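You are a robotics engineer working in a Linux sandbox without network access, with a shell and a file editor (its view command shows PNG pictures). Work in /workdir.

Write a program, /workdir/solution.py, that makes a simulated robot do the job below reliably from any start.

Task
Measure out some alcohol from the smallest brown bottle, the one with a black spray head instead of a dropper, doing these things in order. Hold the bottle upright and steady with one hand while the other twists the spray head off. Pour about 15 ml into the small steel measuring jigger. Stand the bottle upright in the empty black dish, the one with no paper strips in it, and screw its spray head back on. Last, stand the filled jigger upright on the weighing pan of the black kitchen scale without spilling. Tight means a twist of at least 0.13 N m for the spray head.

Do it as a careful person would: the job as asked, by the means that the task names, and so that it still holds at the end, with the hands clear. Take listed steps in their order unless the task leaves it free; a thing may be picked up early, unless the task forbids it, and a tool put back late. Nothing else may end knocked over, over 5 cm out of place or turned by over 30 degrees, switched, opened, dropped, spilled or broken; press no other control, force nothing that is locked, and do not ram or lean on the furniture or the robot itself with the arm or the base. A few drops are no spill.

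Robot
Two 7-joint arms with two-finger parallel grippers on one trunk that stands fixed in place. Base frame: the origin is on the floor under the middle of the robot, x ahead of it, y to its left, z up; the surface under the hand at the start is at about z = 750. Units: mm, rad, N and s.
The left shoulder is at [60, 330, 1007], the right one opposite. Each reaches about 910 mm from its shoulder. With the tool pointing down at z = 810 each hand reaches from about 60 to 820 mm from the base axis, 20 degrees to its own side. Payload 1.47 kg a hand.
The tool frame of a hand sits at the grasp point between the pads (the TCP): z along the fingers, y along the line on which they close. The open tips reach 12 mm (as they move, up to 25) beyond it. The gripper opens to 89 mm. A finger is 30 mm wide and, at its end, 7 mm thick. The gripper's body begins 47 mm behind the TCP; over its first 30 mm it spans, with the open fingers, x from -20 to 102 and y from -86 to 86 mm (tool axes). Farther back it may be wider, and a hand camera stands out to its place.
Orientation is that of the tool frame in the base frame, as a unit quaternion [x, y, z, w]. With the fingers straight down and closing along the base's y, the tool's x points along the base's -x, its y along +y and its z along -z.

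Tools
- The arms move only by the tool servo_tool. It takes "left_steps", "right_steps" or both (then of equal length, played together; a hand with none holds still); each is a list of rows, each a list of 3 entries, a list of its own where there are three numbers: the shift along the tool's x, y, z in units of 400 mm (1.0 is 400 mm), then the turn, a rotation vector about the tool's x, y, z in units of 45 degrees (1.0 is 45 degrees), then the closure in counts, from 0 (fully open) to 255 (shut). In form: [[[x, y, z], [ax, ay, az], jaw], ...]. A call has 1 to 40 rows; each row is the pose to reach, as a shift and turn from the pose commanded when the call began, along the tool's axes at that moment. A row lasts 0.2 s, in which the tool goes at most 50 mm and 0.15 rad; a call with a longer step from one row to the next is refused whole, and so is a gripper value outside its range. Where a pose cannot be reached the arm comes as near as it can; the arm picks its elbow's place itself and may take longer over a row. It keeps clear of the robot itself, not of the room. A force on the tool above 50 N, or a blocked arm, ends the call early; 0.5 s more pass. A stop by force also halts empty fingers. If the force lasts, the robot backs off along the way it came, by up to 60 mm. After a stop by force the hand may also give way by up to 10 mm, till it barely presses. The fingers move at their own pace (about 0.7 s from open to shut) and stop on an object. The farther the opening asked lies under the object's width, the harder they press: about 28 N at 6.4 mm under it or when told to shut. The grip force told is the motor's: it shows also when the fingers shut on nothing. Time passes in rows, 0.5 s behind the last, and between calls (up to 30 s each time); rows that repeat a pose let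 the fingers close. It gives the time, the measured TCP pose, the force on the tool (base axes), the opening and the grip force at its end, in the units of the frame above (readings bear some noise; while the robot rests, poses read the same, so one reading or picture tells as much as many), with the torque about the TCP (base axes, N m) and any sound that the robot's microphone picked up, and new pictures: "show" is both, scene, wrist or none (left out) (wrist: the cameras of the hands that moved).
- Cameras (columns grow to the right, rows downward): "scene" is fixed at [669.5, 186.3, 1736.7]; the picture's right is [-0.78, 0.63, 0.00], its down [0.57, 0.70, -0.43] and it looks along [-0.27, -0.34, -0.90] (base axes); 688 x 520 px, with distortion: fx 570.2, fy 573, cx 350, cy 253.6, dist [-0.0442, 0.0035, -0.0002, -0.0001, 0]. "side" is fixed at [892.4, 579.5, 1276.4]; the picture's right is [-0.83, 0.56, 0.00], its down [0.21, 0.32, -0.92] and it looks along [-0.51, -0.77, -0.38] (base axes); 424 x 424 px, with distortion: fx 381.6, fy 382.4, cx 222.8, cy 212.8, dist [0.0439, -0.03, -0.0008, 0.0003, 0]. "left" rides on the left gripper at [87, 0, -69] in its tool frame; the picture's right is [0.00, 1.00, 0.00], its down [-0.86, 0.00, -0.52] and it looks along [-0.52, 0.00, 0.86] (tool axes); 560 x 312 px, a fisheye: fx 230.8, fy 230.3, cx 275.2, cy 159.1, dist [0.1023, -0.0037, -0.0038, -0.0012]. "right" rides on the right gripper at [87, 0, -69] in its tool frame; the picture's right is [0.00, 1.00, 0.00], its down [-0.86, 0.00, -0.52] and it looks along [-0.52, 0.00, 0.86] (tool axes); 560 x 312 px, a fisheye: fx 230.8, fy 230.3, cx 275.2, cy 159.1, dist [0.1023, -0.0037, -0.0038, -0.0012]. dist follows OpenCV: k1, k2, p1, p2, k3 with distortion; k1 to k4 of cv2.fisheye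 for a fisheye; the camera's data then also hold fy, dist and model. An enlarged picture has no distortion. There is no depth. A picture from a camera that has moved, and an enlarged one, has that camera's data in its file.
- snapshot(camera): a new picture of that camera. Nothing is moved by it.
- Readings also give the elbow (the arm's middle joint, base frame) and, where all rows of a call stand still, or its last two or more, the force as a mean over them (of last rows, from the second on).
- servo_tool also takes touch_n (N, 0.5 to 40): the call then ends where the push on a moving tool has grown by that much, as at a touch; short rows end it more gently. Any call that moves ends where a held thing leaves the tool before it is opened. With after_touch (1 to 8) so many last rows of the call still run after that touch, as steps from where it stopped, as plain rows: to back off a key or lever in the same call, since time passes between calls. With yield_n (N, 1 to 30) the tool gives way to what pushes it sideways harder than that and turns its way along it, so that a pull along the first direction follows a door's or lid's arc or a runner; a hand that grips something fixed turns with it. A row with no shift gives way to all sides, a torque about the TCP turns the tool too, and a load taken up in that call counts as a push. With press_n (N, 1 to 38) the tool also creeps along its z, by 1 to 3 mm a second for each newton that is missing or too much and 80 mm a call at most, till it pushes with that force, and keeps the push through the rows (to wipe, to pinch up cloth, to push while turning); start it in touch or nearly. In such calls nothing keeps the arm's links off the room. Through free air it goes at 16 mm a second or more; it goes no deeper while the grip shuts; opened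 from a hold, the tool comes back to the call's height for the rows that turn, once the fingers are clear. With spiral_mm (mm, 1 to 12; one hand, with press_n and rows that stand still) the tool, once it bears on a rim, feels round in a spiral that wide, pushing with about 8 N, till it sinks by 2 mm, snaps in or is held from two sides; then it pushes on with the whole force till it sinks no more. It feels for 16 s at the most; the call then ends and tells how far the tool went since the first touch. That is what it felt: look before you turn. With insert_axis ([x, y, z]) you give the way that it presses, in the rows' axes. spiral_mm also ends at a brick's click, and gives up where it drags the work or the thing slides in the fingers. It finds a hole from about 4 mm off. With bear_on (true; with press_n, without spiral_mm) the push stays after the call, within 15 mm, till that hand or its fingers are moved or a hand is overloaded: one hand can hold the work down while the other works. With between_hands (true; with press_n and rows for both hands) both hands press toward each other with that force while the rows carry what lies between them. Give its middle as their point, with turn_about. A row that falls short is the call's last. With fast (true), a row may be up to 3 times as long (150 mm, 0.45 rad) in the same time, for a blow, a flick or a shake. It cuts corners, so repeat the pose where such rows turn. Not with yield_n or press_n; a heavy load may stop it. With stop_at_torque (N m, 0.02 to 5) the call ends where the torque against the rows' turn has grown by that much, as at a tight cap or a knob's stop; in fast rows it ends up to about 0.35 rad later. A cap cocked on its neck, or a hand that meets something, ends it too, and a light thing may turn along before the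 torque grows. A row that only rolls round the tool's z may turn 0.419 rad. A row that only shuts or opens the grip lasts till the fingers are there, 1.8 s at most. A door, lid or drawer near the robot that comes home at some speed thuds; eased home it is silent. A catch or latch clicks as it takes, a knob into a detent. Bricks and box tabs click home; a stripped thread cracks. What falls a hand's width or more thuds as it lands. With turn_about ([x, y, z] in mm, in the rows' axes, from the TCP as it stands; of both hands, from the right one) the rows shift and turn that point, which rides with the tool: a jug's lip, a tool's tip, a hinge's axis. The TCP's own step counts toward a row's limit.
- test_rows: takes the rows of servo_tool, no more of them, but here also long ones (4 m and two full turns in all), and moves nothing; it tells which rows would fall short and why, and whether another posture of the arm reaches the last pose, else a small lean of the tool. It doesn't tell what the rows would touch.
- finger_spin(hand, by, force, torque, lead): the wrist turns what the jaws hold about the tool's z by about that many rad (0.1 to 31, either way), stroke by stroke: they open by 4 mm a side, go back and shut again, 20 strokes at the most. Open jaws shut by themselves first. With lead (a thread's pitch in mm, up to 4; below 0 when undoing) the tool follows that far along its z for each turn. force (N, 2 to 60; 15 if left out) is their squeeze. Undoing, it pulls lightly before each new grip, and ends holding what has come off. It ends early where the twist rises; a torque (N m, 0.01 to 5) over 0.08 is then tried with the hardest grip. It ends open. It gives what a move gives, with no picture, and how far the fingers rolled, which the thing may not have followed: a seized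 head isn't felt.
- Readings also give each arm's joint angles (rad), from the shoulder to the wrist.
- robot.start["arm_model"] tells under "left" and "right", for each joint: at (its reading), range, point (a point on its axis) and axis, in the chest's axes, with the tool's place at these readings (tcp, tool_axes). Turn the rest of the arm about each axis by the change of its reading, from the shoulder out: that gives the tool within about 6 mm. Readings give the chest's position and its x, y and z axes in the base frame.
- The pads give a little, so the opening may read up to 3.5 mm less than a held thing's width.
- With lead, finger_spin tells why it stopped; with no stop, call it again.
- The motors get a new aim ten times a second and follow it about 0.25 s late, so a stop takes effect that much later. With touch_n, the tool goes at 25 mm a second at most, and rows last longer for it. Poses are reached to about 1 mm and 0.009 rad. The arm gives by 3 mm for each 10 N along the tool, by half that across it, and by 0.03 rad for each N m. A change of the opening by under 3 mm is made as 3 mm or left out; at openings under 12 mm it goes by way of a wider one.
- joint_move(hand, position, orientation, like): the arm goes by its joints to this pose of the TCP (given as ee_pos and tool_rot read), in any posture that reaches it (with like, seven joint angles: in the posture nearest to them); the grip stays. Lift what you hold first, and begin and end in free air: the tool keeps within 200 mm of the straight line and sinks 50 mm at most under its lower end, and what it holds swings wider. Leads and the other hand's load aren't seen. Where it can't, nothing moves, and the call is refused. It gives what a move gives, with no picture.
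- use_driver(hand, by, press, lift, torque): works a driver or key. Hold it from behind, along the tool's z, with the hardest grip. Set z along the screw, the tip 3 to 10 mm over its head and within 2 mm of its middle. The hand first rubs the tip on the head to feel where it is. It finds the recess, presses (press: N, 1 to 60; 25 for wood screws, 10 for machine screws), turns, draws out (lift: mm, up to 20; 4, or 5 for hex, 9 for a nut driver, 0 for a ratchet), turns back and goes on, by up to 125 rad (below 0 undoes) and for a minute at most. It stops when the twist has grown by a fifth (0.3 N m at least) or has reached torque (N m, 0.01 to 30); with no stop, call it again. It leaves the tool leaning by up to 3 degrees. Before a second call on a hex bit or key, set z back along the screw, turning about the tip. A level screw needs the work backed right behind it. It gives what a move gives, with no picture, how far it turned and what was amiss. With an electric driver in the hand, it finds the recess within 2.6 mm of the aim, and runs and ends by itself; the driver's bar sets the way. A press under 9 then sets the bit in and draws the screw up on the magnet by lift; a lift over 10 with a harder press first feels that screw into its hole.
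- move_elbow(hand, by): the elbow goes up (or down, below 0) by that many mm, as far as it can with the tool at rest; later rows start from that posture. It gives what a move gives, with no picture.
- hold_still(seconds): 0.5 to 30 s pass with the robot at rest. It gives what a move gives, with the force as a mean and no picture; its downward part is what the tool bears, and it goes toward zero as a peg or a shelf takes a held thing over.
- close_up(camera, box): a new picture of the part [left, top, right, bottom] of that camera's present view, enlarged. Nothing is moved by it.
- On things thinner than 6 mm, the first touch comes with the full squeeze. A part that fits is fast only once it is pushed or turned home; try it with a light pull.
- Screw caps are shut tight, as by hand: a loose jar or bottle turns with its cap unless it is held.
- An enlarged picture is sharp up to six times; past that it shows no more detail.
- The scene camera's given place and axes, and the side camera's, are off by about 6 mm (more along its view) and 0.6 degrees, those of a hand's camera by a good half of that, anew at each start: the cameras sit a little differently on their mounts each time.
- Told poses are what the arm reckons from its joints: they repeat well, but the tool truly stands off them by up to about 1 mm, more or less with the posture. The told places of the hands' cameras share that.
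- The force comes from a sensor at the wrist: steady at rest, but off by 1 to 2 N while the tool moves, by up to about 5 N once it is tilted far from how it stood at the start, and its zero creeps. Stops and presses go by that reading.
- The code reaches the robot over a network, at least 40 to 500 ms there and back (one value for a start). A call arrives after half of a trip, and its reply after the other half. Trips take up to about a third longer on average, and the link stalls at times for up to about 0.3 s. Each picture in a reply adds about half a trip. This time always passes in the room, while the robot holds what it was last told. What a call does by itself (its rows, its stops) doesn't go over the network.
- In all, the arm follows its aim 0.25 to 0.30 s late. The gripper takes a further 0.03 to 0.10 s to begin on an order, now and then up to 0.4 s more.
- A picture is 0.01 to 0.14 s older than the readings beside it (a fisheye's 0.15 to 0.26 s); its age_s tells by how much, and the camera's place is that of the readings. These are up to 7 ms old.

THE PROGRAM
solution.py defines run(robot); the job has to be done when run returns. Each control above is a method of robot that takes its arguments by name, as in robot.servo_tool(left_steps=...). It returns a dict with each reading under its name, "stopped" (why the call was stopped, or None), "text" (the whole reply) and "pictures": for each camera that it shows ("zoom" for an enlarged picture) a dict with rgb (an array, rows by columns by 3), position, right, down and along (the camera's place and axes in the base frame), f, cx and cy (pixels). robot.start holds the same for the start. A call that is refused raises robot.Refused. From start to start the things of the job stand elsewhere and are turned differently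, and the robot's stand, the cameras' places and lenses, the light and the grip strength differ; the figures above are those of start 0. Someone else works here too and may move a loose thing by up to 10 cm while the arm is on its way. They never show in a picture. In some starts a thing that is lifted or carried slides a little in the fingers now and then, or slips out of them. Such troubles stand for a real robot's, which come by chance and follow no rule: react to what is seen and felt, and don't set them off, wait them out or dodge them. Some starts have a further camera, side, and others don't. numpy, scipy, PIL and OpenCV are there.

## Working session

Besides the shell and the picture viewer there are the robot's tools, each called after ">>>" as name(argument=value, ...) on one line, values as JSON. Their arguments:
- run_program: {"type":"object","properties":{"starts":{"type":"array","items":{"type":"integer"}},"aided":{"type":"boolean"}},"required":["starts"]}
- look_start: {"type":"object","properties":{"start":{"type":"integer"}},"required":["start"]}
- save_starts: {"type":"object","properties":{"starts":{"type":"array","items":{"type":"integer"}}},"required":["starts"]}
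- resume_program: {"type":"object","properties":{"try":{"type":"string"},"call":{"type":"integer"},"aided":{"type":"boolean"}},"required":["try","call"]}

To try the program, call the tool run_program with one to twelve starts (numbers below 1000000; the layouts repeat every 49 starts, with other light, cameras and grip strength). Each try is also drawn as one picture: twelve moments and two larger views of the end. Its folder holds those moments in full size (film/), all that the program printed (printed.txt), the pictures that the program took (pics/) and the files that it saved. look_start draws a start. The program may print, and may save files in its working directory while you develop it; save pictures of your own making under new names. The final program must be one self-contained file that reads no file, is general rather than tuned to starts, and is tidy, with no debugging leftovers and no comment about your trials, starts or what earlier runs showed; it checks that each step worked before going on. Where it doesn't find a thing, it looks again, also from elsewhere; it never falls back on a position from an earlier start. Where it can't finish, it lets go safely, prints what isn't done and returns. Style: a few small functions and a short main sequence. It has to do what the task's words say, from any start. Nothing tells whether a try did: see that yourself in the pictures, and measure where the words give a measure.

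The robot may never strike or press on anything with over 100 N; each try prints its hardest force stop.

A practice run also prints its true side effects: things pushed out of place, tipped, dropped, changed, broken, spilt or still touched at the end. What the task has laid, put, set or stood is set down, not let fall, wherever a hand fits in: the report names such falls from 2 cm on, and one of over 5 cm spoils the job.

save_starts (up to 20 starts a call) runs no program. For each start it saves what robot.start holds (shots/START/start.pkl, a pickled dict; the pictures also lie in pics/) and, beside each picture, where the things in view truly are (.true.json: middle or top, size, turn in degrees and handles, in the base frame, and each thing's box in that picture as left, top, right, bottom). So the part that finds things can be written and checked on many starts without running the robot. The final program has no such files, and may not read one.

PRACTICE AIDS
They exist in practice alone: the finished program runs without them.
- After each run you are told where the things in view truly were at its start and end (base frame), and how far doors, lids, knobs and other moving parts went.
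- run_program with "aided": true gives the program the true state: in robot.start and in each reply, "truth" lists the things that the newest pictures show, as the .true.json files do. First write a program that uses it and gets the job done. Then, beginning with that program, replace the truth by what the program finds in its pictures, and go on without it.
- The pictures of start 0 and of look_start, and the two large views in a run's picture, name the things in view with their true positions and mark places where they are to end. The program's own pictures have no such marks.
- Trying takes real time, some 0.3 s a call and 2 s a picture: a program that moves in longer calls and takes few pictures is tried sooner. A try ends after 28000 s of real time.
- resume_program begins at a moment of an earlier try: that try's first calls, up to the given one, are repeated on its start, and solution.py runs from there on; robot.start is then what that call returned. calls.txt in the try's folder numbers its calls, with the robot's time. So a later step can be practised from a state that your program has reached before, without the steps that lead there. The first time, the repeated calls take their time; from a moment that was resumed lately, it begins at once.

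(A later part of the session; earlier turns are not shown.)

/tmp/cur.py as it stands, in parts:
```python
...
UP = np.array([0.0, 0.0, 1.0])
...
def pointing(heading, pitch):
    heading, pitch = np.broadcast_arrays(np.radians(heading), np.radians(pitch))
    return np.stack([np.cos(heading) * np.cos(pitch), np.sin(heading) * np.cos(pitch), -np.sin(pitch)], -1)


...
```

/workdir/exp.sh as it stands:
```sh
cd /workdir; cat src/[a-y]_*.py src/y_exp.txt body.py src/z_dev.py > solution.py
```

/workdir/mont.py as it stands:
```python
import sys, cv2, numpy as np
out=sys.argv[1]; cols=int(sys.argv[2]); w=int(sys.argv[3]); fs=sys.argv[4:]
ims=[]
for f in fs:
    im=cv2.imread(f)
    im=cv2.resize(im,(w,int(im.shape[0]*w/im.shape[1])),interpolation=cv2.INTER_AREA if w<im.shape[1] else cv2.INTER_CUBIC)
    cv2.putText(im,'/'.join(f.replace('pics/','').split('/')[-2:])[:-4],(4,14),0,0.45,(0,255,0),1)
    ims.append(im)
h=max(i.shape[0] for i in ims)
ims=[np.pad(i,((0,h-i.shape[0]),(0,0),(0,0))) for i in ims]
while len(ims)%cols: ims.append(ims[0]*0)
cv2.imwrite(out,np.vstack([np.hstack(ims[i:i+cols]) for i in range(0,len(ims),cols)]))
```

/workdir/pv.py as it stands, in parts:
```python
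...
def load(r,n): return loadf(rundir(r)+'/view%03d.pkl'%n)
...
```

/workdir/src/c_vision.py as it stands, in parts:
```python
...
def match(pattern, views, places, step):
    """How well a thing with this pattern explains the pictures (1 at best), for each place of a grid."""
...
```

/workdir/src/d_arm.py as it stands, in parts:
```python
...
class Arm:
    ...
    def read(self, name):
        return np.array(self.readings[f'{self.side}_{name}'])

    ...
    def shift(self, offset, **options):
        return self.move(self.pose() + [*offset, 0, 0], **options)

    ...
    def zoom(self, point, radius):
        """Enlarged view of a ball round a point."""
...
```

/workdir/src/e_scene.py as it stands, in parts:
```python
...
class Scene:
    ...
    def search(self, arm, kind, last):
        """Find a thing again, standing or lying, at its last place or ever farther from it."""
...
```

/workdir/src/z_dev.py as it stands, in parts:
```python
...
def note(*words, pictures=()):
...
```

```bash
cd /workdir/runs/086_start185/pics && python /workdir/mont.py /workdir/v/a.png 4 440 194_zoom.png 202_zoom.png 218_zoom.png 223_right.png 225_right.png 226_zoom.png 230_zoom.png 232_zoom.png 246_zoom.png 252_zoom.png 254_zoom.png; for n in 194_zoom 202_zoom 218_zoom 226_zoom 230_zoom 232_zoom 246_zoom 252_zoom 254_zoom; do python -c "
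import json,numpy as np;d=json.load(open('$n.json'));print('$n',np.round(d['position']),np.round(d['along'],2))"; done; ls; cat /workdir/src/y_exp.txt
```

```text
194_zoom [ 382.  -27. 1046.] [-0.21 -0.12 -0.97]
202_zoom [282. -88. 898.] [-0.59 -0.36 -0.72]
218_zoom [356. -44. 951.] [-0.59 -0.36 -0.72]
226_zoom [ 518. -240. 1064.] [-0.35 -0.04 -0.94]
230_zoom [ 377. -338. 1124.] [-0.11 -0.11 -0.99]
232_zoom [ 391. -324.  987.] [-0.12 -0.1  -0.99]
246_zoom [ 374. -106.  987.] [ 0.11 -0.1  -0.99]
252_zoom [ 474. -201. 1083.] [-0.44  0.45 -0.78]
254_zoom [ 474. -205.  952.] [-0.44  0.46 -0.77]
000_left.json
000_left.png
000_right.json
000_right.png
000_scene.json
000_scene.png
000_side.json
000_side.png
004_left.json
004_left.png
005_right.json
005_right.png
006_zoom.json
006_zoom.png
007_zoom.json
007_zoom.png
011_left.json
011_left.png
012_right.json
012_right.png
013_zoom.json
013_zoom.png
014_zoom.json
014_zoom.png
020_zoom.json
020_zoom.png
022_zoom.json
022_zoom.png
041_zoom.json
041_zoom.png
046_zoom.json
046_zoom.png
048_zoom.json
048_zoom.png
060_right.json
060_right.png
063_right.json
063_right.png
064_zoom.json
064_zoom.png
069_zoom.json
069_zoom.png
071_zoom.json
071_zoom.png
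088_zoom.json
088_zoom.png
094_zoom.json
094_zoom.png
096_zoom.json
096_zoom.png
145_zoom.json
145_zoom.png
147_zoom.json
147_zoom.png
148_zoom.json
148_zoom.png
150_zoom.json
150_zoom.png
152_zoom.json
152_zoom.png
154_zoom.json
154_zoom.png
156_zoom.json
156_zoom.png
158_zoom.json
158_zoom.png
161_zoom.json
161_zoom.png
163_zoom.json
163_zoom.png
165_zoom.json
165_zoom.png
167_zoom.json
167_zoom.png
169_zoom.json
169_zoom.png
171_zoom.json
171_zoom.png
173_zoom.json
173_zoom.png
175_zoom.json
175_zoom.png
177_zoom.json
177_zoom.png
180_zoom.json
180_zoom.png
182_zoom.json
182_zoom.png
184_zoom.json
184_zoom.png
186_zoom.json
186_zoom.png
189_zoom.json
189_zoom.png
194_zoom.json
194_zoom.png
202_zoom.json
202_zoom.png
218_zoom.json
218_zoom.png
223_right.json
223_right.png
225_right.json
225_right.png
226_zoom.json
226_zoom.png
230_zoom.json
230_zoom.png
232_zoom.json
232_zoom.png
246_zoom.json
246_zoom.png
252_zoom.json
252_zoom.png
254_zoom.json
254_zoom.png
def resumed(robot, _, run_dir):
    import pickle
    old = pickle.load(open('/workdir/shots/%s/start.pkl' % run_dir.split('start')[1], 'rb'))
    now, robot.start = robot.start, old
    scene = Scene(robot)
    for a in scene.arms:
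        a.readings.update(now); a.jaw = 255 if a.read('gripper_force') > 5 else float(np.clip(255 * (1 - a.read('opening') / 88.8), 0, 255))
    import glob
    seen = []
    for f in sorted(glob.glob('/workdir/runs/%s/view*.pkl' % run_dir)):
        w, t, p = pickle.load(open(f, 'rb'))
        if w[0] == 'lookout':
            seen += [View(a, b) for a, b in p]
        if w[0] == 'fine' and w[2] > 0.4: scene.places[w[1]] = w[3]
    scene.chart(seen[:4])
    return scene
```

View /workdir/v/a.png

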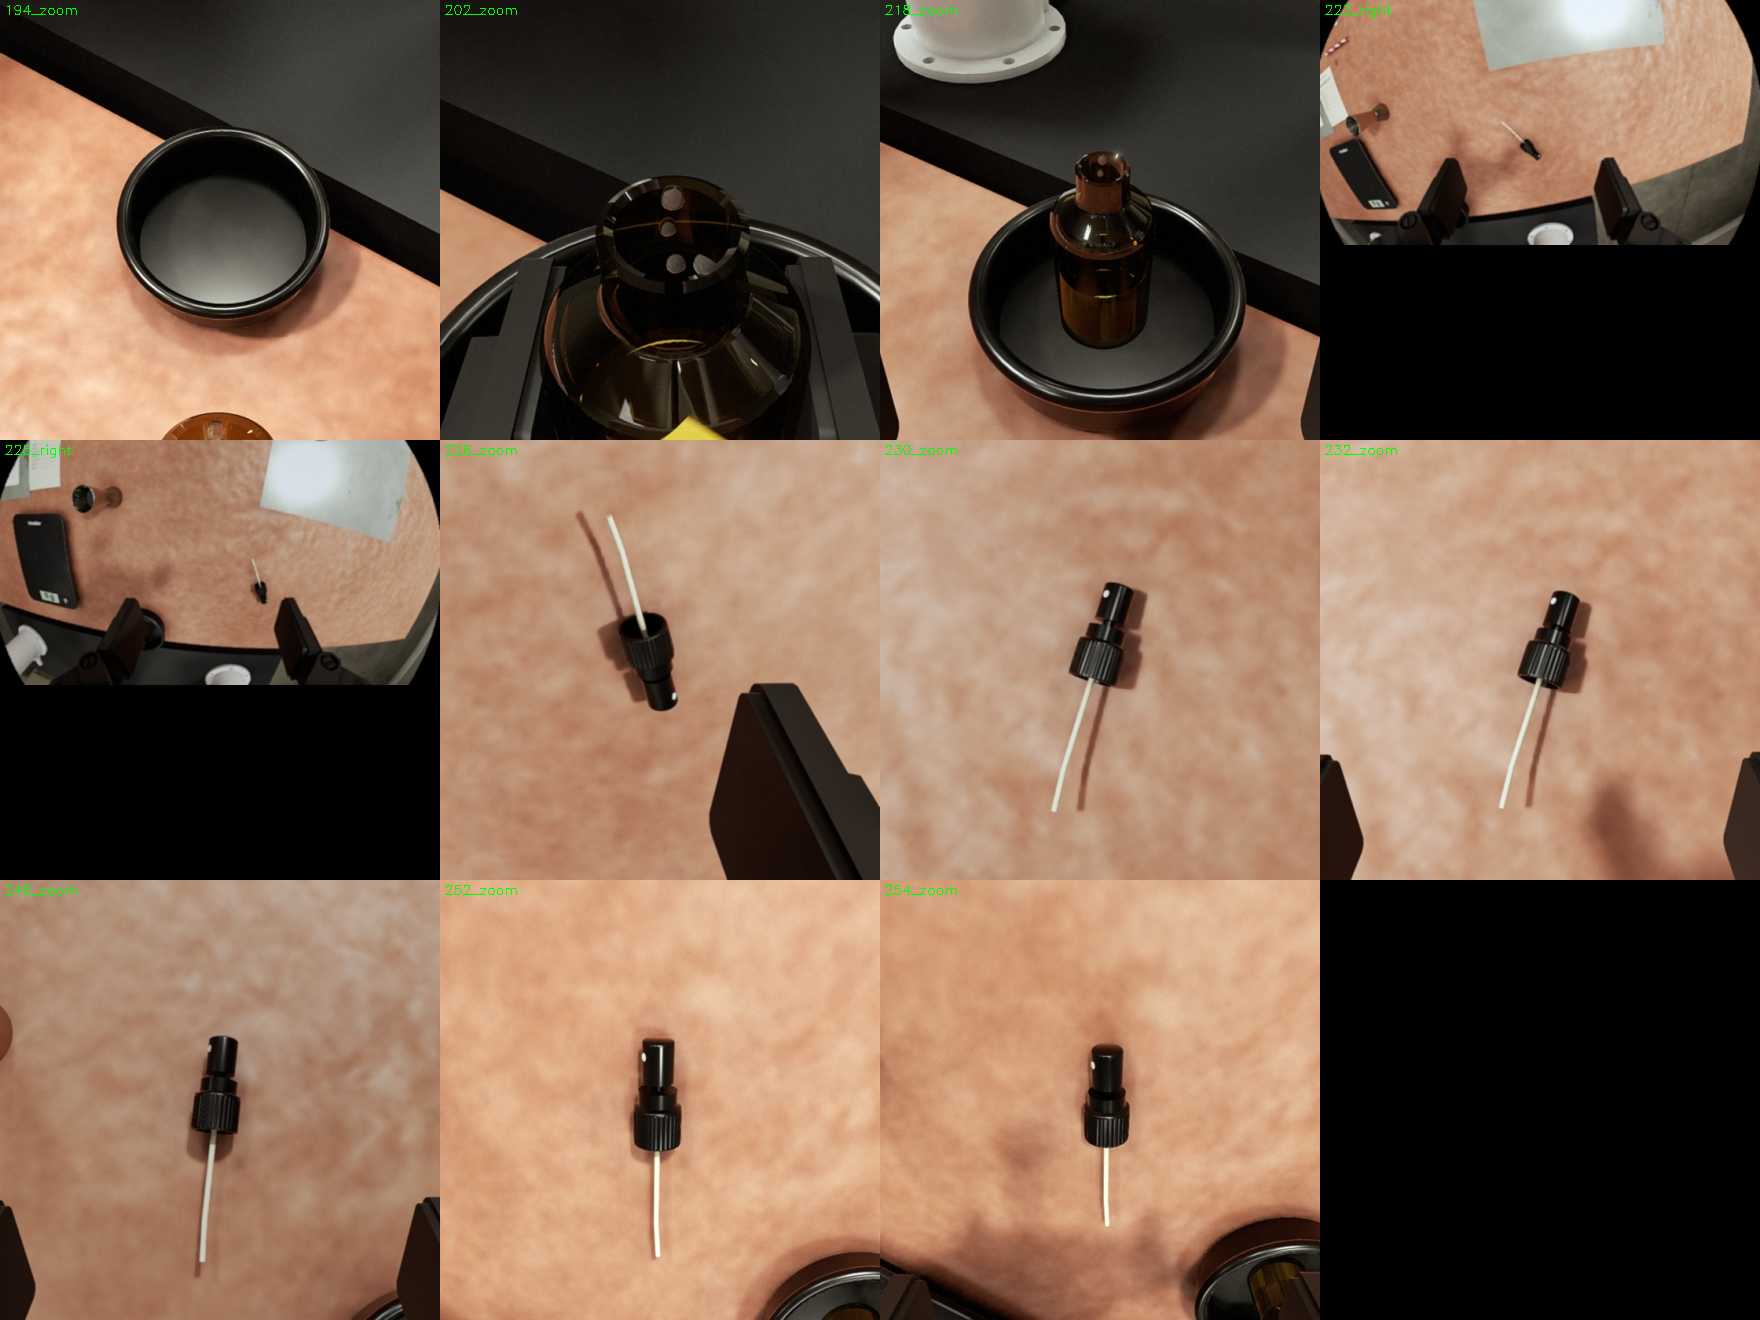

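```bash
cd /workdir && cat > probe.py <<'EOF'
import numpy as np, cv2
from scipy.spatial.transform import Rotation
def show(r):
    for side in ('left','right'):
        R = Rotation.from_quat(r[side+'_tool_rot']).as_matrix()
        print(side, r[side+'_ee_pos'], np.round(np.degrees([np.arctan2(R[0, 1], -R[1, 1]), np.arctan2(-R[2, 2], R[2, 0])]),1), r[side+'_opening'], r[side+'_ft_force'])
    print(r.get('stopped'))
    for t in r.get('truth', []):
        if t['name'] in ('spray bottle','spray head','empty dish'): print(t['name'], t['centre'], t['foot_top_z'], t.get('tilt'), t.get('yaw'))
def run(robot):
    show(robot.start)
    for cam in ('left','right','side','scene'):
        try:
            r = robot.snapshot(camera=cam)
        except Exception as e: continue
        cv2.imwrite(cam+'.png', r['pictures'][cam]['rgb'][...,::-1])
        for t in r.get('truth', []):
            if t['name'] in ('spray bottle','spray head','empty dish'): print(cam, t['name'], t['centre'], t['foot_top_z'], t.get('tilt'), t.get('yaw'))
EOF
cp probe.py solution.py
```

```text
(no output)
```

>>> resume_program(try="086_start185", call=229, aided=true)

```text
start 185: the program ran to its end; ended at 446 s after 4 calls; force stops 0; side effects: spray is still touched; spray/cap is still touched; picture: runs/088_start185/film.png
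truly, at the start (base frame, mm): spray bottle middle [725.0, -144.0, 790.0], turned -50.0 degrees; jigger middle [711.0, 126.0, 793.0], turned 25.0 degrees; empty dish middle [238.0, -113.0, 765.0], turned 178.0 degrees; kitchen scale pan top [388.0, 130.0, 768.0], turned -90.0 degrees; kitchen scale middle [370.0, 130.0, 759.0], turned -90.0 degrees; kitchen scale tare button middle [284.0, 75.0, 769.0], slid to -0.0 (shut 0.0, open 2.0)
truly, at the end (base frame, mm): spray bottle middle [229.0, -120.0, 796.0], turned -71.0 degrees; jigger middle [510.0, -60.0, 793.0], turned -15.0 degrees; empty dish middle [238.0, -113.0, 765.0], turned 178.0 degrees; kitchen scale pan top [388.0, 130.0, 768.0], turned -90.0 degrees; spray head middle [243.0, -112.0, 824.0], turned 69.0 degrees; spray button middle [234.0, -120.0, 876.0], slid to -0.0 (shut 0.0, open 4.0); kitchen scale tare button middle [284.0, 75.0, 769.0], slid to -0.0 (shut 0.0, open 2.0); kitchen scale middle [370.0, 130.0, 759.0], turned -90.0 degrees; metal sheet middle [629.0, -488.0, 751.0], turned -93.0 degrees; candle jar middle [689.0, -401.0, 798.0], turned -20.0 degrees; record card middle [598.0, 114.0, 751.0], turned -88.0 degrees
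truly, parts that move: kitchen scale tare button slides from 0 (shut) to 2 (open) mm: -0 at the start, -0 to -0 on the way, -0 at the end; spray button slides from 0 (shut) to 4 (open) mm: -0 at the start, -0 to -0 on the way, -0 at the end
left [249.3, -106.4, 854.0] [-137.9    8.1] 21.2 [0.3, 0.2, 0.4]
right [439.7, -520.1, 1100.4] [39.9 65. ] 88.9 [0.3, 0.1, 0.2]
stopped in row 23 (left hand): the force on the tool changed by as much as was asked; the commanded pose now lies on the row's line, as far along as the tool got
spray bottle [229.0, -120.0, 796.0] [755.0, 837.0] 2 -72.0
empty dish [238.0, -113.0, 765.0] [750.0, 780.0] 0 178.0
spray head [243.0, -112.0, 824.0] [781.0, 867.0] 12 69.0
left spray bottle [229.0, -120.0, 796.0] [755.0, 837.0] 2 -71.0
left empty dish [238.0, -113.0, 765.0] [750.0, 780.0] 0 178.0
left spray head [243.0, -112.0, 824.0] [781.0, 867.0] 12 69.0
right spray bottle [229.0, -120.0, 796.0] [755.0, 837.0] 2 -71.0
right empty dish [238.0, -113.0, 765.0] [750.0, 780.0] 0 178.0
right spray head [243.0, -112.0, 824.0] [781.0, 867.0] 12 69.0
side spray bottle [229.0, -120.0, 796.0] [755.0, 837.0] 2 -71.0
side empty dish [238.0, -113.0, 765.0] [750.0, 780.0] 0 178.0
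side spray head [243.0, -112.0, 824.0] [781.0, 867.0] 12 69.0
scene spray bottle [229.0, -120.0, 796.0] [755.0, 837.0] 2 -71.0
scene empty dish [238.0, -113.0, 765.0] [750.0, 780.0] 0 178.0
scene spray head [243.0, -112.0, 824.0] [781.0, 867.0] 12 69.0
```

```bash
cd /workdir && cp solution_086.py solution.py; for f in $(grep -l "bring head" runs/0[5-9]*/log.txt); do echo "== $f"; grep -A14 "bring head" $f | grep -E "STOP|bring head" | sed -E 's/ F \[[^]]*\] Tz [^ ]+//; s/q \[[^]]*\]//; s/STOP the force on the tool changed by as much as was asked[^a-z]*[a-z ]{0,20}/STOP/; s/ +/ /g' | cut -c1-200; done 2>&1 | head -120
```

```text
== runs/053_start38/log.txt
# bring head 1.17 [ 247.3 -123.3 973.1 138.8 8. ] 171.26 | true [402, -372, 887, 92, 82]
== runs/054_start53/log.txt
# bring head 0.83 [377.3 -8.1 973.1 -10.7 8. ] -157.33 | true [407, -449, 885, 90, 113]
# bring head 0.50 [378. -16.2 973.1 21. 8. ] -92.21 | true [391, -124, 888, 93, 149]
== runs/060_start60/log.txt
# bring head 0.28 [ 284.2 -232.7 973.1 -110. 8. ] -216.56 | true [439, -174, 888, 90, 51]
== runs/062_start78/log.txt
# bring head 0.45 [ 355.9 -110.4 973.1 -108. 8. ] -47.64 | true [252, -200, 888, 92, -152]
== runs/064_start113/log.txt
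# bring head 0.50 [ 364.1 -112.8 973.1 -39. 8. ] -67.79 | true [518, -163, 888, 90, 22]
== runs/070_start122/log.txt
# bring head 1.87 [ 450.3 -281.5 973.1 91. 8. ] 8.38 | true [249, -460, 887, 92, -90]
== runs/074_start126/log.txt
# bring head 0.81 [ 371.9 -319.7 973.1 86.9 8. ] 178.49 | true [493, -542, 885, 94, -92]
== runs/075_start149/log.txt
# bring head 0.61 [ 269.5 -148.7 973.1 133.8 8. ] 48.14 | true [412, -552, 886, 90, 138]
== runs/079_start91/log.txt
# bring head 0.54 [ 275.9 -365.5 973.1 -98.5 8. ] -322.22 | true [377, -563, 885, 90, 128]
== runs/082_start152/log.txt
# bring head 0.68 [ 305.7 -111.1 973.1 -39.6 8. ] -136.32 | true [452, -388, 885, 90, 134]
== runs/082_start92/log.txt
# bring head 0.45 [291.1 -52.6 973.1 128.8 8. ] 91.78 | true [414, -170, 886, 93, 16]
== runs/085_start94/log.txt
# bring head 0.68 [ 310.4 -71.6 973.1 -134.7 8. ] -107.34 | true [383, 473, 887, 91, -12]
```

```bash
cd /workdir && sed -n 75,210p src/c_vision.py; cd runs/088_start185 && python /workdir/mont.py /workdir/v/a.png 2 900 left.png side.png
```

```text
    points[..., 2] += np.where(((eye - points) * out).sum(-1) > 0, 4, 18)
    return points, out


def finger_outline(tool):
    """Outline of the wide open fingertips of a hand with these axes."""
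    edges = [((-14.3, 44.7, -24), (-14.3, 44.7, 6), (0, -1, 0)), ((-10, 44.3, 9.8), (12, 44.3, 9.8), (0, -1, 0)),
             ((15.7, 47, 9.3), (15.7, 50.5, 9.3), (0, 0, 1)), ((15.7, 51.2, -6), (15.7, 51.2, 8), (0, 1, 0))]
    finger = np.vstack([np.linspace((start, out), (end, out), 5) for start, end, out in edges])
    points, normals = (np.vstack([finger, finger * [1, -1, 1]]) @ tool.T).transpose(1, 0, 2)
    return lambda places, eye: (places[:, None, :3] + points, normals)


def against(outline, tint=BLUE):
    """The pattern of a thing with this outline that has less of the tint than what lies round it."""
    return lambda view, places, gap: view.contrast(*outline(places, view.eye), gap, tint)


def jigger_outline(part):
    """Outline of a lying jigger, drawn in toward its axis to this part of its width."""
    walls = [(0, 19.7 * part, 32, 12.5 * part, 3), (32, 12.5 * part, 85, 19.7 * part, 5)]
    return fallen(round_outline(walls, [(0, 19.7, -50, 50, 3), (85, 19.7, 130, 230, 3)]), 19.7, 36)


def jigger_skin(places, eye):
    """Ten rows of seven points on the side of a jigger that faces the eye, the first three about its waist."""
    z = np.repeat([27, 32, 37, 5, 14, 23, 42, 54, 66, 78], 7)[:, None]
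    out = pointing(np.degrees(np.arctan2(eye[:, 1:2], eye[:, :1])) + np.tile([-53, -32, -15, 0, 15, 32, 53], 10), 0)
    return out * np.interp(z, [0, 32, 85], [19.7, 12.5, 19.7]) + UP * z, out


def steel(view, places, gap):
    """A lying jigger mirrors the table, but for a grey band on top; its very edge may be lighter or darker."""
    band, edge = against(jigger_outline(0.72), SALMON), against(jigger_outline(1), 2 * BLUE)
    return np.hstack([abs(edge(view, places, gap)), band(view, places, max(gap, 2))])


def fallen_jigger(view, places, gap):
    """From near by, the steel also shows a light streak along it and a dark line round its waist."""
    points, _ = fallen(jigger_skin, 19.7, 36)(places, view.eye)
    grey = view.sample(view.tone(GREY, 0.7 * gap, points), points).reshape(-1, 10, 7)
    waist, streak = grey[:, [0, 2]] - grey[:, 1:2], grey[:, 3:, 1:-1].max(2) - grey[:, 3:, [0, -1]].max(2)
    return np.hstack([steel(view, places, gap), np.tanh(2 * np.hstack([waist.reshape(-1, 14), streak, streak]))])


def fallen_head(view, places, gap):
    """Black where its shadow is only dark, and with the white dip tube behind it."""
    head = against(fallen(HEAD, 10.5, 76), (SALMON + BLUE) / 2)
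    tube = against(fallen(round_outline([(36, 2, 62, 2, 3)], []), 10, 76), -BLUE)
    return np.hstack([head(view, places, gap), tube(view, places, 2)])


BOTTLE = round_outline([(3, 18.6, 56, 18.6, 5), (70, 11, 82, 11, 1), (94, 6.9, 110, 6.9, 2)],
                       [(1, 18, -60, 60, 5), (112.5, 6.7, 130, 230, 3), (57, 18, 105, 125, 2), (57, 18, 235, 255, 2)])
JIGGER = round_outline([(0, 19.7, 32, 12.5, 1), (32, 12.5, 70, 17.6, 1)],
                       [(0, 19.7, -40, 40, 3), (85, 19.3, 0, 330, 12)])
HEAD = round_outline([(66, 10.7, 82, 10.7, 3), (94, 6.9, 112, 6.9, 3)],
                     [(66, 10.7, -50, 50, 3), (112.5, 6.7, 140, 220, 2)])
DISH = round_outline([(5, 49, 30, 51.5, 1)], [(30, 51.5, 90, 270, 9), (2, 48, -50, 50, 5)])
DISH_RIM = against(round_outline([], [(28, 53.5, 60, 300, 13), (2, 48, -50, 50, 3)]), SALMON)
NECK = against(round_outline([], [(80, 9, 105, 255, 21)]), GREY)
RIM, WHOLE_RIM = (against(round_outline([], [(85, 19.0, -arc, arc, 24)])) for arc in (130, 165))
# a thing's size, its pattern from afar and from near by, the steps of the search, how far either way
# the search turns it from afar and from near by, and the match that proves it
Shape = namedtuple('Shape', 'radius height rough fine steps turns proof')
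SHAPE = {'bottle': Shape(19, 110, against(BOTTLE), against(BOTTLE), (4, 2, 0.8), (0, 0), 0.4),
         'jigger': Shape(20, 85, against(JIGGER), RIM, (4, 0.7, 0.3), (0, 0), 0.46),
         'dish': Shape(53, 30, against(DISH), DISH_RIM, (6, 3, 1.2), (0, 0), 0.35),
         'scale': Shape(140, 18, *[against(scale_outline, SALMON)] * 2, (12, 6, 2.4), (90, 18), 0.52),
         'fallen bottle': Shape(70, 37, *[against(fallen(BOTTLE, 18.3, 40))] * 2, (6, 3, 1.2), (180, 180), 0.45),
         'fallen jigger': Shape(52, 40, steel, fallen_jigger, (6, 3, 1.2), (180, 180), 0.45),
         'fallen head': Shape(40, 22, against(fallen(HEAD, 10.5, 76)), fallen_head, (4, 2, 0.8), (180, 180), 0.48)}


def grid(middle, reach, step):
    spans = [np.arange(-(size // step), size // step + 1) * step for size in reach]
    return middle + np.stack(np.meshgrid(*spans, indexing='ij'), -1)


def match(pattern, views, places, step):
    """How well a thing with this pattern explains the pictures (1 at best), for each place of a grid."""
    scores = []
    for part in np.array_split(places.reshape(-1, places.shape[-1]), 1 + places.size // 40000):
        marks = [pattern(view, part, max(0.8 * step, 0.5)) for view in views]
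        scores.append(np.nansum(marks, (0, 2)) / np.maximum(np.isfinite(marks).sum((0, 2)), marks[0].shape[1]))
    return np.concatenate(scores).reshape(places.shape[:-1])


def fit(pattern, view, place, reach, steps):
    """Search round a place on ever finer grids; gives the best match and its place."""
    for step in steps:
        places = grid(place, reach, step).reshape(-1, len(place))
        scores = match(pattern, [view], places, step)
        place, reach = places[scores.argmax()], np.sign(reach) * 2 * step
    return scores.max(), place


def strips(views, dish):
    """The share of a dish's inside that is white in every view; a highlight shows in only some."""
    inside = grid(np.zeros(3), [42, 42, 0], 3).reshape(-1, 3)
    inside = dish[:3] + inside[np.linalg.norm(inside, axis=1) < 42] + 20 * UP
    greys = [view.sample(view.rgb.min(2), inside) for view in views]
    return min([np.mean(grey > 130) for grey in greys if np.isfinite(grey).all()], default=1)


def candidates(kind, views, middle, reach):
    """Match, kind and place of the likeliest few places for a thing round about the middle."""
    shape = SHAPE[kind]
    places = grid(np.array([*middle[:2], TABLE, 0]), [*reach, 0, shape.turns[0]], shape.steps[0])
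    scores = match(shape.rough, views, places, shape.steps[0])
    around = ndimage.maximum_filter(scores.max(3, keepdims=True), 40 // shape.steps[0] + 5)
    peaks = (scores == around) & (scores > 0.75 * shape.proof)
    best = np.argsort(-scores[peaks])[:6]
    note('rough', kind, *zip(scores[peaks][best], places[peaks][best][:, [0, 1, 3]]), pictures=views)
    return [(scores[peaks][number] / shape.proof, kind, places[peaks][number]) for number in best]


def cup_radius(height):
    return 11.7 + (height - 30) * 7.5 / 55


def measure(arm, jigger):
    """Millilitres in the jigger: its rim tells where it is, the far edge of the grey surface how full."""
    view = arm.zoom(jigger[:3] + UP * 75, 36)
    _, place = fit(WHOLE_RIM, view, jigger[:3], [5, 5, 5], [0.7, 0.3])
    levels = np.arange(30, 75, 0.5)
    edges = [round_outline([], [(z, cup_radius(z), 125, 235, 23)])(place[None], view.eye) for z in levels]
    marks = -view.contrast(*np.concatenate(edges, 1), 0.5, GREY).mean(1)
    level = levels[marks.argmax()]
    note('level', _, place, level, marks.max(), pictures=[view])
    floor, top = cup_radius(32.5), cup_radius(level)
    return np.pi / 3 * max(level - 32.5, 0) * (floor ** 2 + floor * top + top ** 2) / 1000
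```

View /workdir/v/a.png

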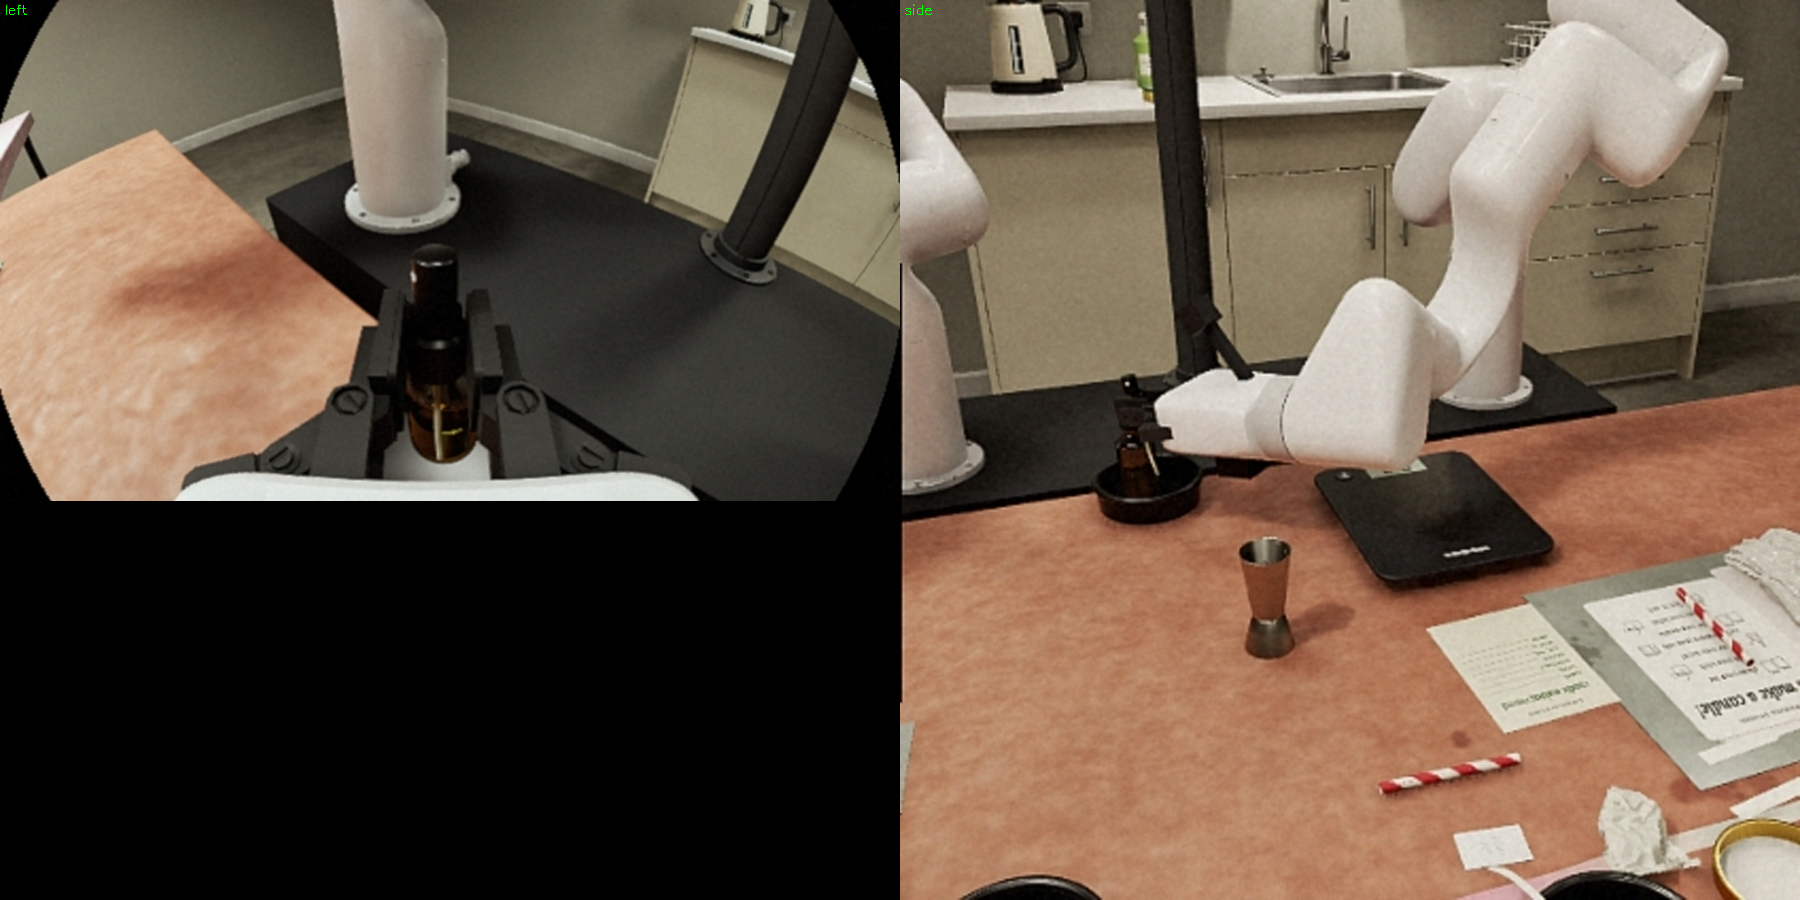

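```bash
cd /workdir && for f in $(grep -l "bring head" runs/0[5-9]*/log.txt); do echo "== $f"; awk '/bring head/{c=14} c&&c--' $f | python -c "
import sys,re
for l in sys.stdin:
    l=re.sub(r'F \[.*?\] Tz \S+','',l); l=re.sub(r'q \[.*?\]','',l); l=re.sub(r'STOP the force on the tool changed by as much as was asked; the commanded \w*','STOP',l); l=re.sub(r'STOP.*?(bottle\[|head\[|$)',r'STOP \1',l); l=re.sub(r' +',' ',l).replace(', ',',')
    if 'STOP' in l or '973.' in l and '#' not in l: print(l.strip()[:150])
"; done 2>&1 | head -90
```

```text
== runs/053_start38/log.txt
43 397.4 r servo [ 247.2 -123.7 973. 138.9 8.4] w 21.5 head[236,-114,902,3,61]
== runs/054_start53/log.txt
195 450.2 l servo [378.5 -16.4 973.8 21. 8.3] w 21.6 head[392,-11,904,3,16]
== runs/060_start60/log.txt
43 416.4 l servo [ 285. -232. 973.5 -110.2 8.2] w 22.1 head[279,-248,904,1,-124]
== runs/062_start78/log.txt
188 359.0 l servo [ 355.4 -111.4 973.4 -108. 7.8] w 22.0 head[351,-126,903,2,-117]
== runs/064_start113/log.txt
200 350.3 r servo [ 363.7 -112.3 973.7 -38.7 8.1] w 21.9 head[376,-122,904,0,129]
== runs/070_start122/log.txt
== runs/074_start126/log.txt
== runs/075_start149/log.txt
184 323.1 r servo [ 270.1 -147.9 973.1 133.7 8.1] w 21.6 head[260,-137,902,2,-179]
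185 324.2 r servo [ 269.3 -148.9 973.2 133.6 8.1] w 21.6 head[259,-138,901,2,-179]
== runs/079_start91/log.txt
183 352.2 r servo [ 275.8 -365.5 973.1 -98.4 7.9] w 21.6 head[274,-380,903,2,-51]
184 353.3 r servo [ 275.8 -365.5 973.6 -98.6 8.3] w 21.6
== runs/082_start152/log.txt
205 364.5 r servo [ 305.9 -110.9 973.3 -39.6 7.8] w 21.6 head[318,-121,904,1,-97]
== runs/082_start92/log.txt
208 350.5 r servo [291.6 -53.1 973.9 128.6 7.9] w 22.0 head[282,-42,902,3,-38]
== runs/085_start94/log.txt
```

```bash
cd /workdir && cat lg.py; for f in $(grep -l "bring head" runs/0[5-9]*/log.txt); do echo "== $f"; awk '/bring head/{c=22} c&&c--' $f | python -c "
import sys,re
for l in sys.stdin:
    l=re.sub(r'F \[.*?\] Tz \S+','',l); l=re.sub(r'q \[.*?\]','',l); s='stopped in' in l or 'force' in l; l=re.sub(r'(stopped in|the force).*?(?=bottle\[|head\[|$)','STOP ',l); l=re.sub(r' +',' ',l).replace(', ',',')
    if s: print(l.strip()[:150])
"; done 2>&1 | head -90
```

```text
import sys,re,glob
d=sorted(glob.glob('/workdir/runs/%03d_*'%int(sys.argv[1].split('_')[0])+(('t'+sys.argv[1].split('_')[1]) if '_' in sys.argv[1] else '')))[0]
a,b=(int(sys.argv[2]),int(sys.argv[3])) if len(sys.argv)>3 else (0,9999)
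n=0
for l in open(d+'/log.txt'):
    if l[0]!='#': n=int(l.split()[0])
    if not a<=n<=b: continue
    l=l.rstrip()
    if 'None' in l[:12] and '[' not in l: continue
    if 'q' not in sys.argv: l=re.sub(r' q \[.*?\]','',l)
    l=re.sub(r'stopped in row \d+ \(\w+ hand\): (.{0,22})[^\[]*?(  |$)',r'STOP \1 ',l)
    print(re.sub(r' +',' ',l).replace('[ ','[').replace(', ',',').replace('servo ',''))
== runs/053_start38/log.txt
46 410.9 r servo [ 247.7 -123.4 847.5 138.9 8.4] w 21.5 STOP head[236,-114,776,3,61]
== runs/054_start53/log.txt
177 386.4 r servo [ 380.4 -245.5 943.1 -88.2 55.4] w 0.0 STOP head[393,-124,748,93,148]
199 465.7 l servo [378. -16.2 846.7 20.8 8.4] w 21.6 STOP head[392,-11,777,3,16]
== runs/060_start60/log.txt
46 430.2 l servo [ 284.5 -232.9 846.4 -110.2 7.9] w 22.1 STOP head[279,-248,777,1,-124]
== runs/062_start78/log.txt
191 372.7 l servo [ 356. -110.1 846.9 -108. 7.9] w 22.0 STOP head[351,-124,777,2,-117]
== runs/064_start113/log.txt
204 364.3 r servo [ 363.3 -113.4 846.7 -39. 7.9] w 21.9 STOP head[376,-123,777,1,129]
== runs/070_start122/log.txt
195 422.8 r servo [ 449.9 -281.3 845.3 90.9 7.7] w 22.1 STOP head[450,-266,777,2,77]
== runs/074_start126/log.txt
157 397.0 r servo [ 372.1 -319.8 845.9 87.4 8.5] w 21.6 STOP head[373,-307,776,4,-148]
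== runs/075_start149/log.txt
188 337.0 r servo [ 269.9 -148.6 848.2 133.7 8.1] w 21.6 STOP head[260,-138,777,1,-179]
== runs/079_start91/log.txt
187 367.8 r servo [ 276. -365.2 838.8 -98.4 8.1] w 21.6 STOP bottle[274,-380,755,1,-121] head[274,-380,768,1,-51]
== runs/082_start152/log.txt
208 377.9 r servo [ 306.4 -111.2 846.1 -39.4 7.9] w 21.6 STOP head[318,-121,777,0,-97]
== runs/082_start92/log.txt
212 364.3 r servo [291.5 -52.2 847.7 129.1 8.1] w 22.0 STOP head[282,-41,776,3,-38]
== runs/085_start94/log.txt
204 378.5 l servo [ 310. -72. 847.1 -134.5 8.2] w 22.1 STOP head[299,-83,777,2,-121]
```

```bash
cd /workdir && cat > body.py <<'EOF'


def run(robot):
    import pickle, glob
    now = dict(robot.start)
    old = pickle.load(open('/workdir/shots/0/start.pkl', 'rb'))
    side = 'left' if 15 < now['left_opening'] < 26 else 'right'
    now['arm_model'] = old['arm_model']
    robot.start = dict(old, pictures={s: robot.snapshot(camera=s)['pictures'][s] for s in ('left', 'right')}, **{k: v for k, v in now.items() if k.startswith(('left', 'right'))})
    arm = Arm(robot, side, dict(robot.start)); arm.jaw = 255; arm.mount_error = np.zeros(3)
    pose = arm.pose()
    print(pose, now.get('truth') and [(t['name'], t['centre'], t['foot_top_z'], t.get('tilt'), t.get('yaw')) for t in now['truth'] if 'spray' in t['name']])
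    for k in range(3):
        pose = arm.pose()
        tip = pose[:3] + 15 * pointing(*pose[3:]) - 66 * UP
        view = arm.zoom(tip + 15 * UP, 40)
        note('tube', 'head', pose, pictures=[view])
        if k < 2: arm.shift(UP * -28, step=15)
EOF
sh exp.sh
```

```text
(no output)
```

>>> resume_program(try="086_start185", call=221, aided=true)

```text
start 185: the program crashed; ended at 424 s after 2 calls; force stops 0; side effects: spray/cap is still touched; picture: runs/089_start185/film.png
truly, at the start (base frame, mm): spray bottle middle [725.0, -144.0, 790.0], turned -50.0 degrees; jigger middle [711.0, 126.0, 793.0], turned 25.0 degrees; empty dish middle [238.0, -113.0, 765.0], turned 178.0 degrees; kitchen scale pan top [388.0, 130.0, 768.0], turned -90.0 degrees; kitchen scale middle [370.0, 130.0, 759.0], turned -90.0 degrees; kitchen scale tare button middle [284.0, 75.0, 769.0], slid to -0.0 (shut 0.0, open 2.0)
truly, at the end (base frame, mm): spray bottle middle [238.0, -115.0, 795.0], turned -72.0 degrees; jigger middle [510.0, -60.0, 793.0], turned -15.0 degrees; empty dish middle [238.0, -113.0, 765.0], turned 178.0 degrees; kitchen scale pan top [388.0, 130.0, 768.0], turned -90.0 degrees; spray head middle [238.0, -115.0, 944.0], turned 68.0 degrees; spray button middle [233.0, -119.0, 996.0], slid to -0.0 (shut 0.0, open 4.0); kitchen scale tare button middle [284.0, 75.0, 769.0], slid to -0.0 (shut 0.0, open 2.0); kitchen scale middle [370.0, 130.0, 759.0], turned -90.0 degrees; metal sheet middle [629.0, -488.0, 751.0], turned -93.0 degrees; candle jar middle [689.0, -401.0, 798.0], turned -20.0 degrees
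truly, parts that move: kitchen scale tare button slides from 0 (shut) to 2 (open) mm: -0 at the start, -0 to -0 on the way, -0 at the end; spray button slides from 0 (shut) to 4 (open) mm: -0 at the start, -0 to -0 on the way, -0 at the end
Traceback (most recent call last):
  File "solution.py", line 1318, in run
    job(Spy(robot))
    ~~~^^^^^^^^^^^^
  File "solution.py", line 1242, in run
    print(pose, now.get('truth') and [(t['name'], t['centre'], t['foot_top_z'], t.get('tilt'), t.get('yaw')) for t in now['truth'] if 'spray' in t['name']])
                                                               ~^^^^^^^^^^^^^^
KeyError: 'foot_top_z'
```

```bash
cd /workdir && sed -i "s/t\['foot_top_z'\], t.get('tilt'), t.get('yaw')) for t in now/t.get('tilt'), t.get('yaw')) for t in now/" body.py && sh exp.sh; cat pv.py
```

```text
"""saved views: load(run,n); python pv.py 30_0 v1 v2 ... -> v/a.png"""
import glob,pickle,sys,os
exec(''.join(open(f).read() for f in sorted(glob.glob('/workdir/src/[a-f]_*.py'))))
def note(*a,**k): pass
np.set_printoptions(precision=2,suppress=True,linewidth=200)
def rundir(r): return glob.glob('/workdir/runs/%03d_start%s'%(int(r.split('_')[0]),r.split('_')[1]))[0]
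def loadf(f):
    w,t,p=pickle.load(open(f,'rb')); return w,t,[View(a,b) for a,b in p]
def load(r,n): return loadf(rundir(r)+'/view%03d.pkl'%n)
def allviews(runs,word):
    for r in runs:
        for d in sorted(glob.glob('/workdir/runs/%03d_*'%r),key=lambda d:int(d.split('start')[1])):
            for f in sorted(glob.glob(d+'/view*.pkl')):
                w,t,v=loadf(f)
                if w[0]==word: yield '%d_%s:%d'%(r,d.split('start')[1],int(f[-7:-4])),w,t,v
def draw(view,outline=None,place=None,label='',w=390):
    im=np.ascontiguousarray(view.picture['rgb'][:,:,::-1]); s=w/im.shape[1]; im=cv2.resize(im,None,fx=s,fy=s,interpolation=cv2.INTER_AREA)
    if outline is not None:
        class Tap:
            eye=view.eye; pts=[]
            def contrast(self,p,*a): self.pts.append(p[0]); return np.zeros(p.shape[:2])
        outline(Tap(),place[None],1)
        for r,c in zip(*view.project(np.vstack(Tap.pts))): cv2.circle(im,(int((c+.5)*s),int((r+.5)*s)),1,(0,255,0),-1)
    cv2.putText(im,label,(4,14),0,0.45,(255,255,0),1); return im
def sheet(ims,cols=4,out='/workdir/v/a.png'):
    rows=[]
    for i in range(0,len(ims),cols):
        r=ims[i:i+cols]; h=max(x.shape[0] for x in r); r=[np.pad(x,((0,h-x.shape[0]),(0,0),(0,0))) for x in r]
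        rows.append(np.hstack(r+[r[0]*0]*(cols-len(r))))
    cv2.imwrite(out,np.vstack(rows))
if __name__=='__main__':
    ims=[]
    for a in sys.argv[1:]:
        if '_' in a: r=a; continue
        w,t,vs=load(r,int(a))
        for v in vs:
            o=(SHAPE[w[1]].fine,w[3]) if w[0]=='fine' else (NECK,w[3]) if w[0]=='neck' else (None,None)
            ims.append(draw(v,*o,f'{r}:{a} '+' '.join(x if isinstance(x,str) else f'{x:.2f}' for x in w[:3] if not isinstance(x,(np.ndarray,tuple)))))
    sheet(ims)
```

>>> resume_program(try="086_start185", call=221, aided=true)

```text
start 185: the program ran to its end; ended at 427 s after 7 calls; force stops 0; side effects: spray/cap is still touched; picture: runs/090_start185/film.png
truly, at the start (base frame, mm): spray bottle middle [725.0, -144.0, 790.0], turned -50.0 degrees; jigger middle [711.0, 126.0, 793.0], turned 25.0 degrees; empty dish middle [238.0, -113.0, 765.0], turned 178.0 degrees; kitchen scale pan top [388.0, 130.0, 768.0], turned -90.0 degrees; kitchen scale middle [370.0, 130.0, 759.0], turned -90.0 degrees; kitchen scale tare button middle [284.0, 75.0, 769.0], slid to -0.0 (shut 0.0, open 2.0)
truly, at the end (base frame, mm): spray bottle middle [238.0, -115.0, 795.0], turned -72.0 degrees; jigger middle [510.0, -60.0, 793.0], turned -15.0 degrees; empty dish middle [238.0, -113.0, 765.0], turned 178.0 degrees; kitchen scale pan top [388.0, 130.0, 768.0], turned -90.0 degrees; spray head middle [240.0, -113.0, 888.0], turned 68.0 degrees; spray button middle [233.0, -119.0, 940.0], slid to -0.0 (shut 0.0, open 4.0); kitchen scale tare button middle [284.0, 75.0, 769.0], slid to -0.0 (shut 0.0, open 2.0); kitchen scale middle [370.0, 130.0, 759.0], turned -90.0 degrees; metal sheet middle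 [629.0, -488.0, 751.0], turned -93.0 degrees; candle jar middle [689.0, -401.0, 798.0], turned -20.0 degrees; record card middle [598.0, 114.0, 751.0], turned -88.0 degrees
truly, parts that move: kitchen scale tare button slides from 0 (shut) to 2 (open) mm: -0 at the start, -0 to -0 on the way, -0 at the end; spray button slides from 0 (shut) to 4 (open) mm: -0 at the start, -0 to -0 on the way, -0 at the end
[ 247.6 -105.7  972.9 -137.9    7.8] [('spray bottle', [238.0, -115.0, 795.0], 0, -72.0), ('spray head', [238.0, -115.0, 944.0], 7, 68.0), ('spray button', [233.0, -119.0, 996.0], None, None)]
```

```bash
cd /workdir && cat runs/090_start185/log.txt | cut -c1-200; python pv.py 90_185 1 2 3
```

```text
1 None l snaps 
2 None r snaps 
3 None l close 
# tube head [ 247.6 -105.7  972.9 -137.9    7.8] | true [238, -115, 901, 7, 68] v1
4 425.5 l servo [ 247.7 -106.5  945.4 -137.9    7.9] F [ 0.4 -0.3 -0.1] Tz -0.12 w 21.2 q [-0.3  0.6  1.   2.2  1.   1.2 -2.4]   head[240, -113, 873, 10, 68]
5 None l close 
# tube head [ 247.7 -106.5  945.4 -137.9    7.9] | true [240, -113, 873, 10, 68] v2
6 427.0 l servo [ 247.4 -106.2  917.3 -137.8    7.8] F [ 0.  -0.1  0. ] Tz -0.06 w 21.2 q [-0.3  0.6  1.   2.2  1.   1.1 -2.4]   head[240, -113, 845, 10, 68]
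7 None l close 
# tube head [ 247.4 -106.2  917.3 -137.8    7.8] | true [240, -113, 845, 10, 68] v3
```

View /workdir/v/a.png

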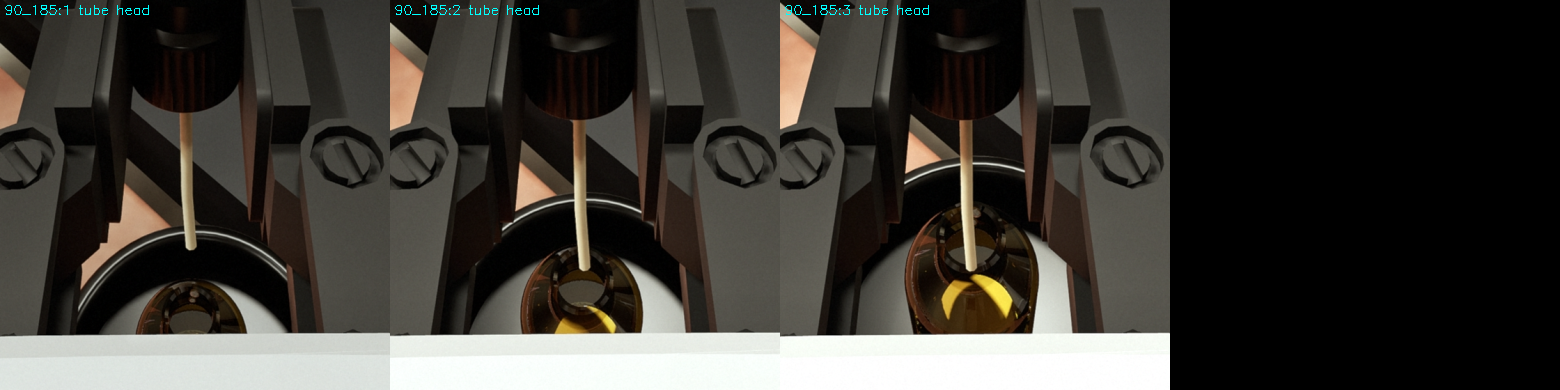

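```bash
cd /workdir && cat > th.py <<'EOF'
import glob,re,collections
C=collections.Counter()
for f in sorted(glob.glob('runs/0[6-8]*/log.txt')):
    L=open(f).read().split('# neck')
    if len(L)<2: continue
    seq=[]; tilt=None
    for l in L[1].split('# turned')[0].splitlines():
        m=re.match(r'\d+ \S+ \w servo \[(.*?)\]',l)
        if not m: continue
        p=[float(x) for x in m.group(1).split()]
        h=re.search(r'head\[(.*?)\]',l)
        if h and tilt is None and 940<p[2]<965 and p[4]>80: tilt=int(h.group(1).split(',')[3])
        if 'force on the tool' in l and p[4]>80: seq.append(round(p[2]-848))
    C[len(seq)]+=1
    if len(seq)>1 or (tilt or 0)>2: print(f,tilt,seq)
print(C)
EOF
python th.py
```

```text
runs/082_start139/log.txt 0 [70, 70, 70, 70, 12, 21]
runs/082_start140/log.txt 0 [69, 69, 11]
runs/082_start95/log.txt 4 [9]
runs/084_start160/log.txt 1 [11, 12]
runs/084_start166/log.txt 2 [64, 64, 6]
Counter({1: 102, 0: 15, 3: 2, 6: 1, 2: 1})
```

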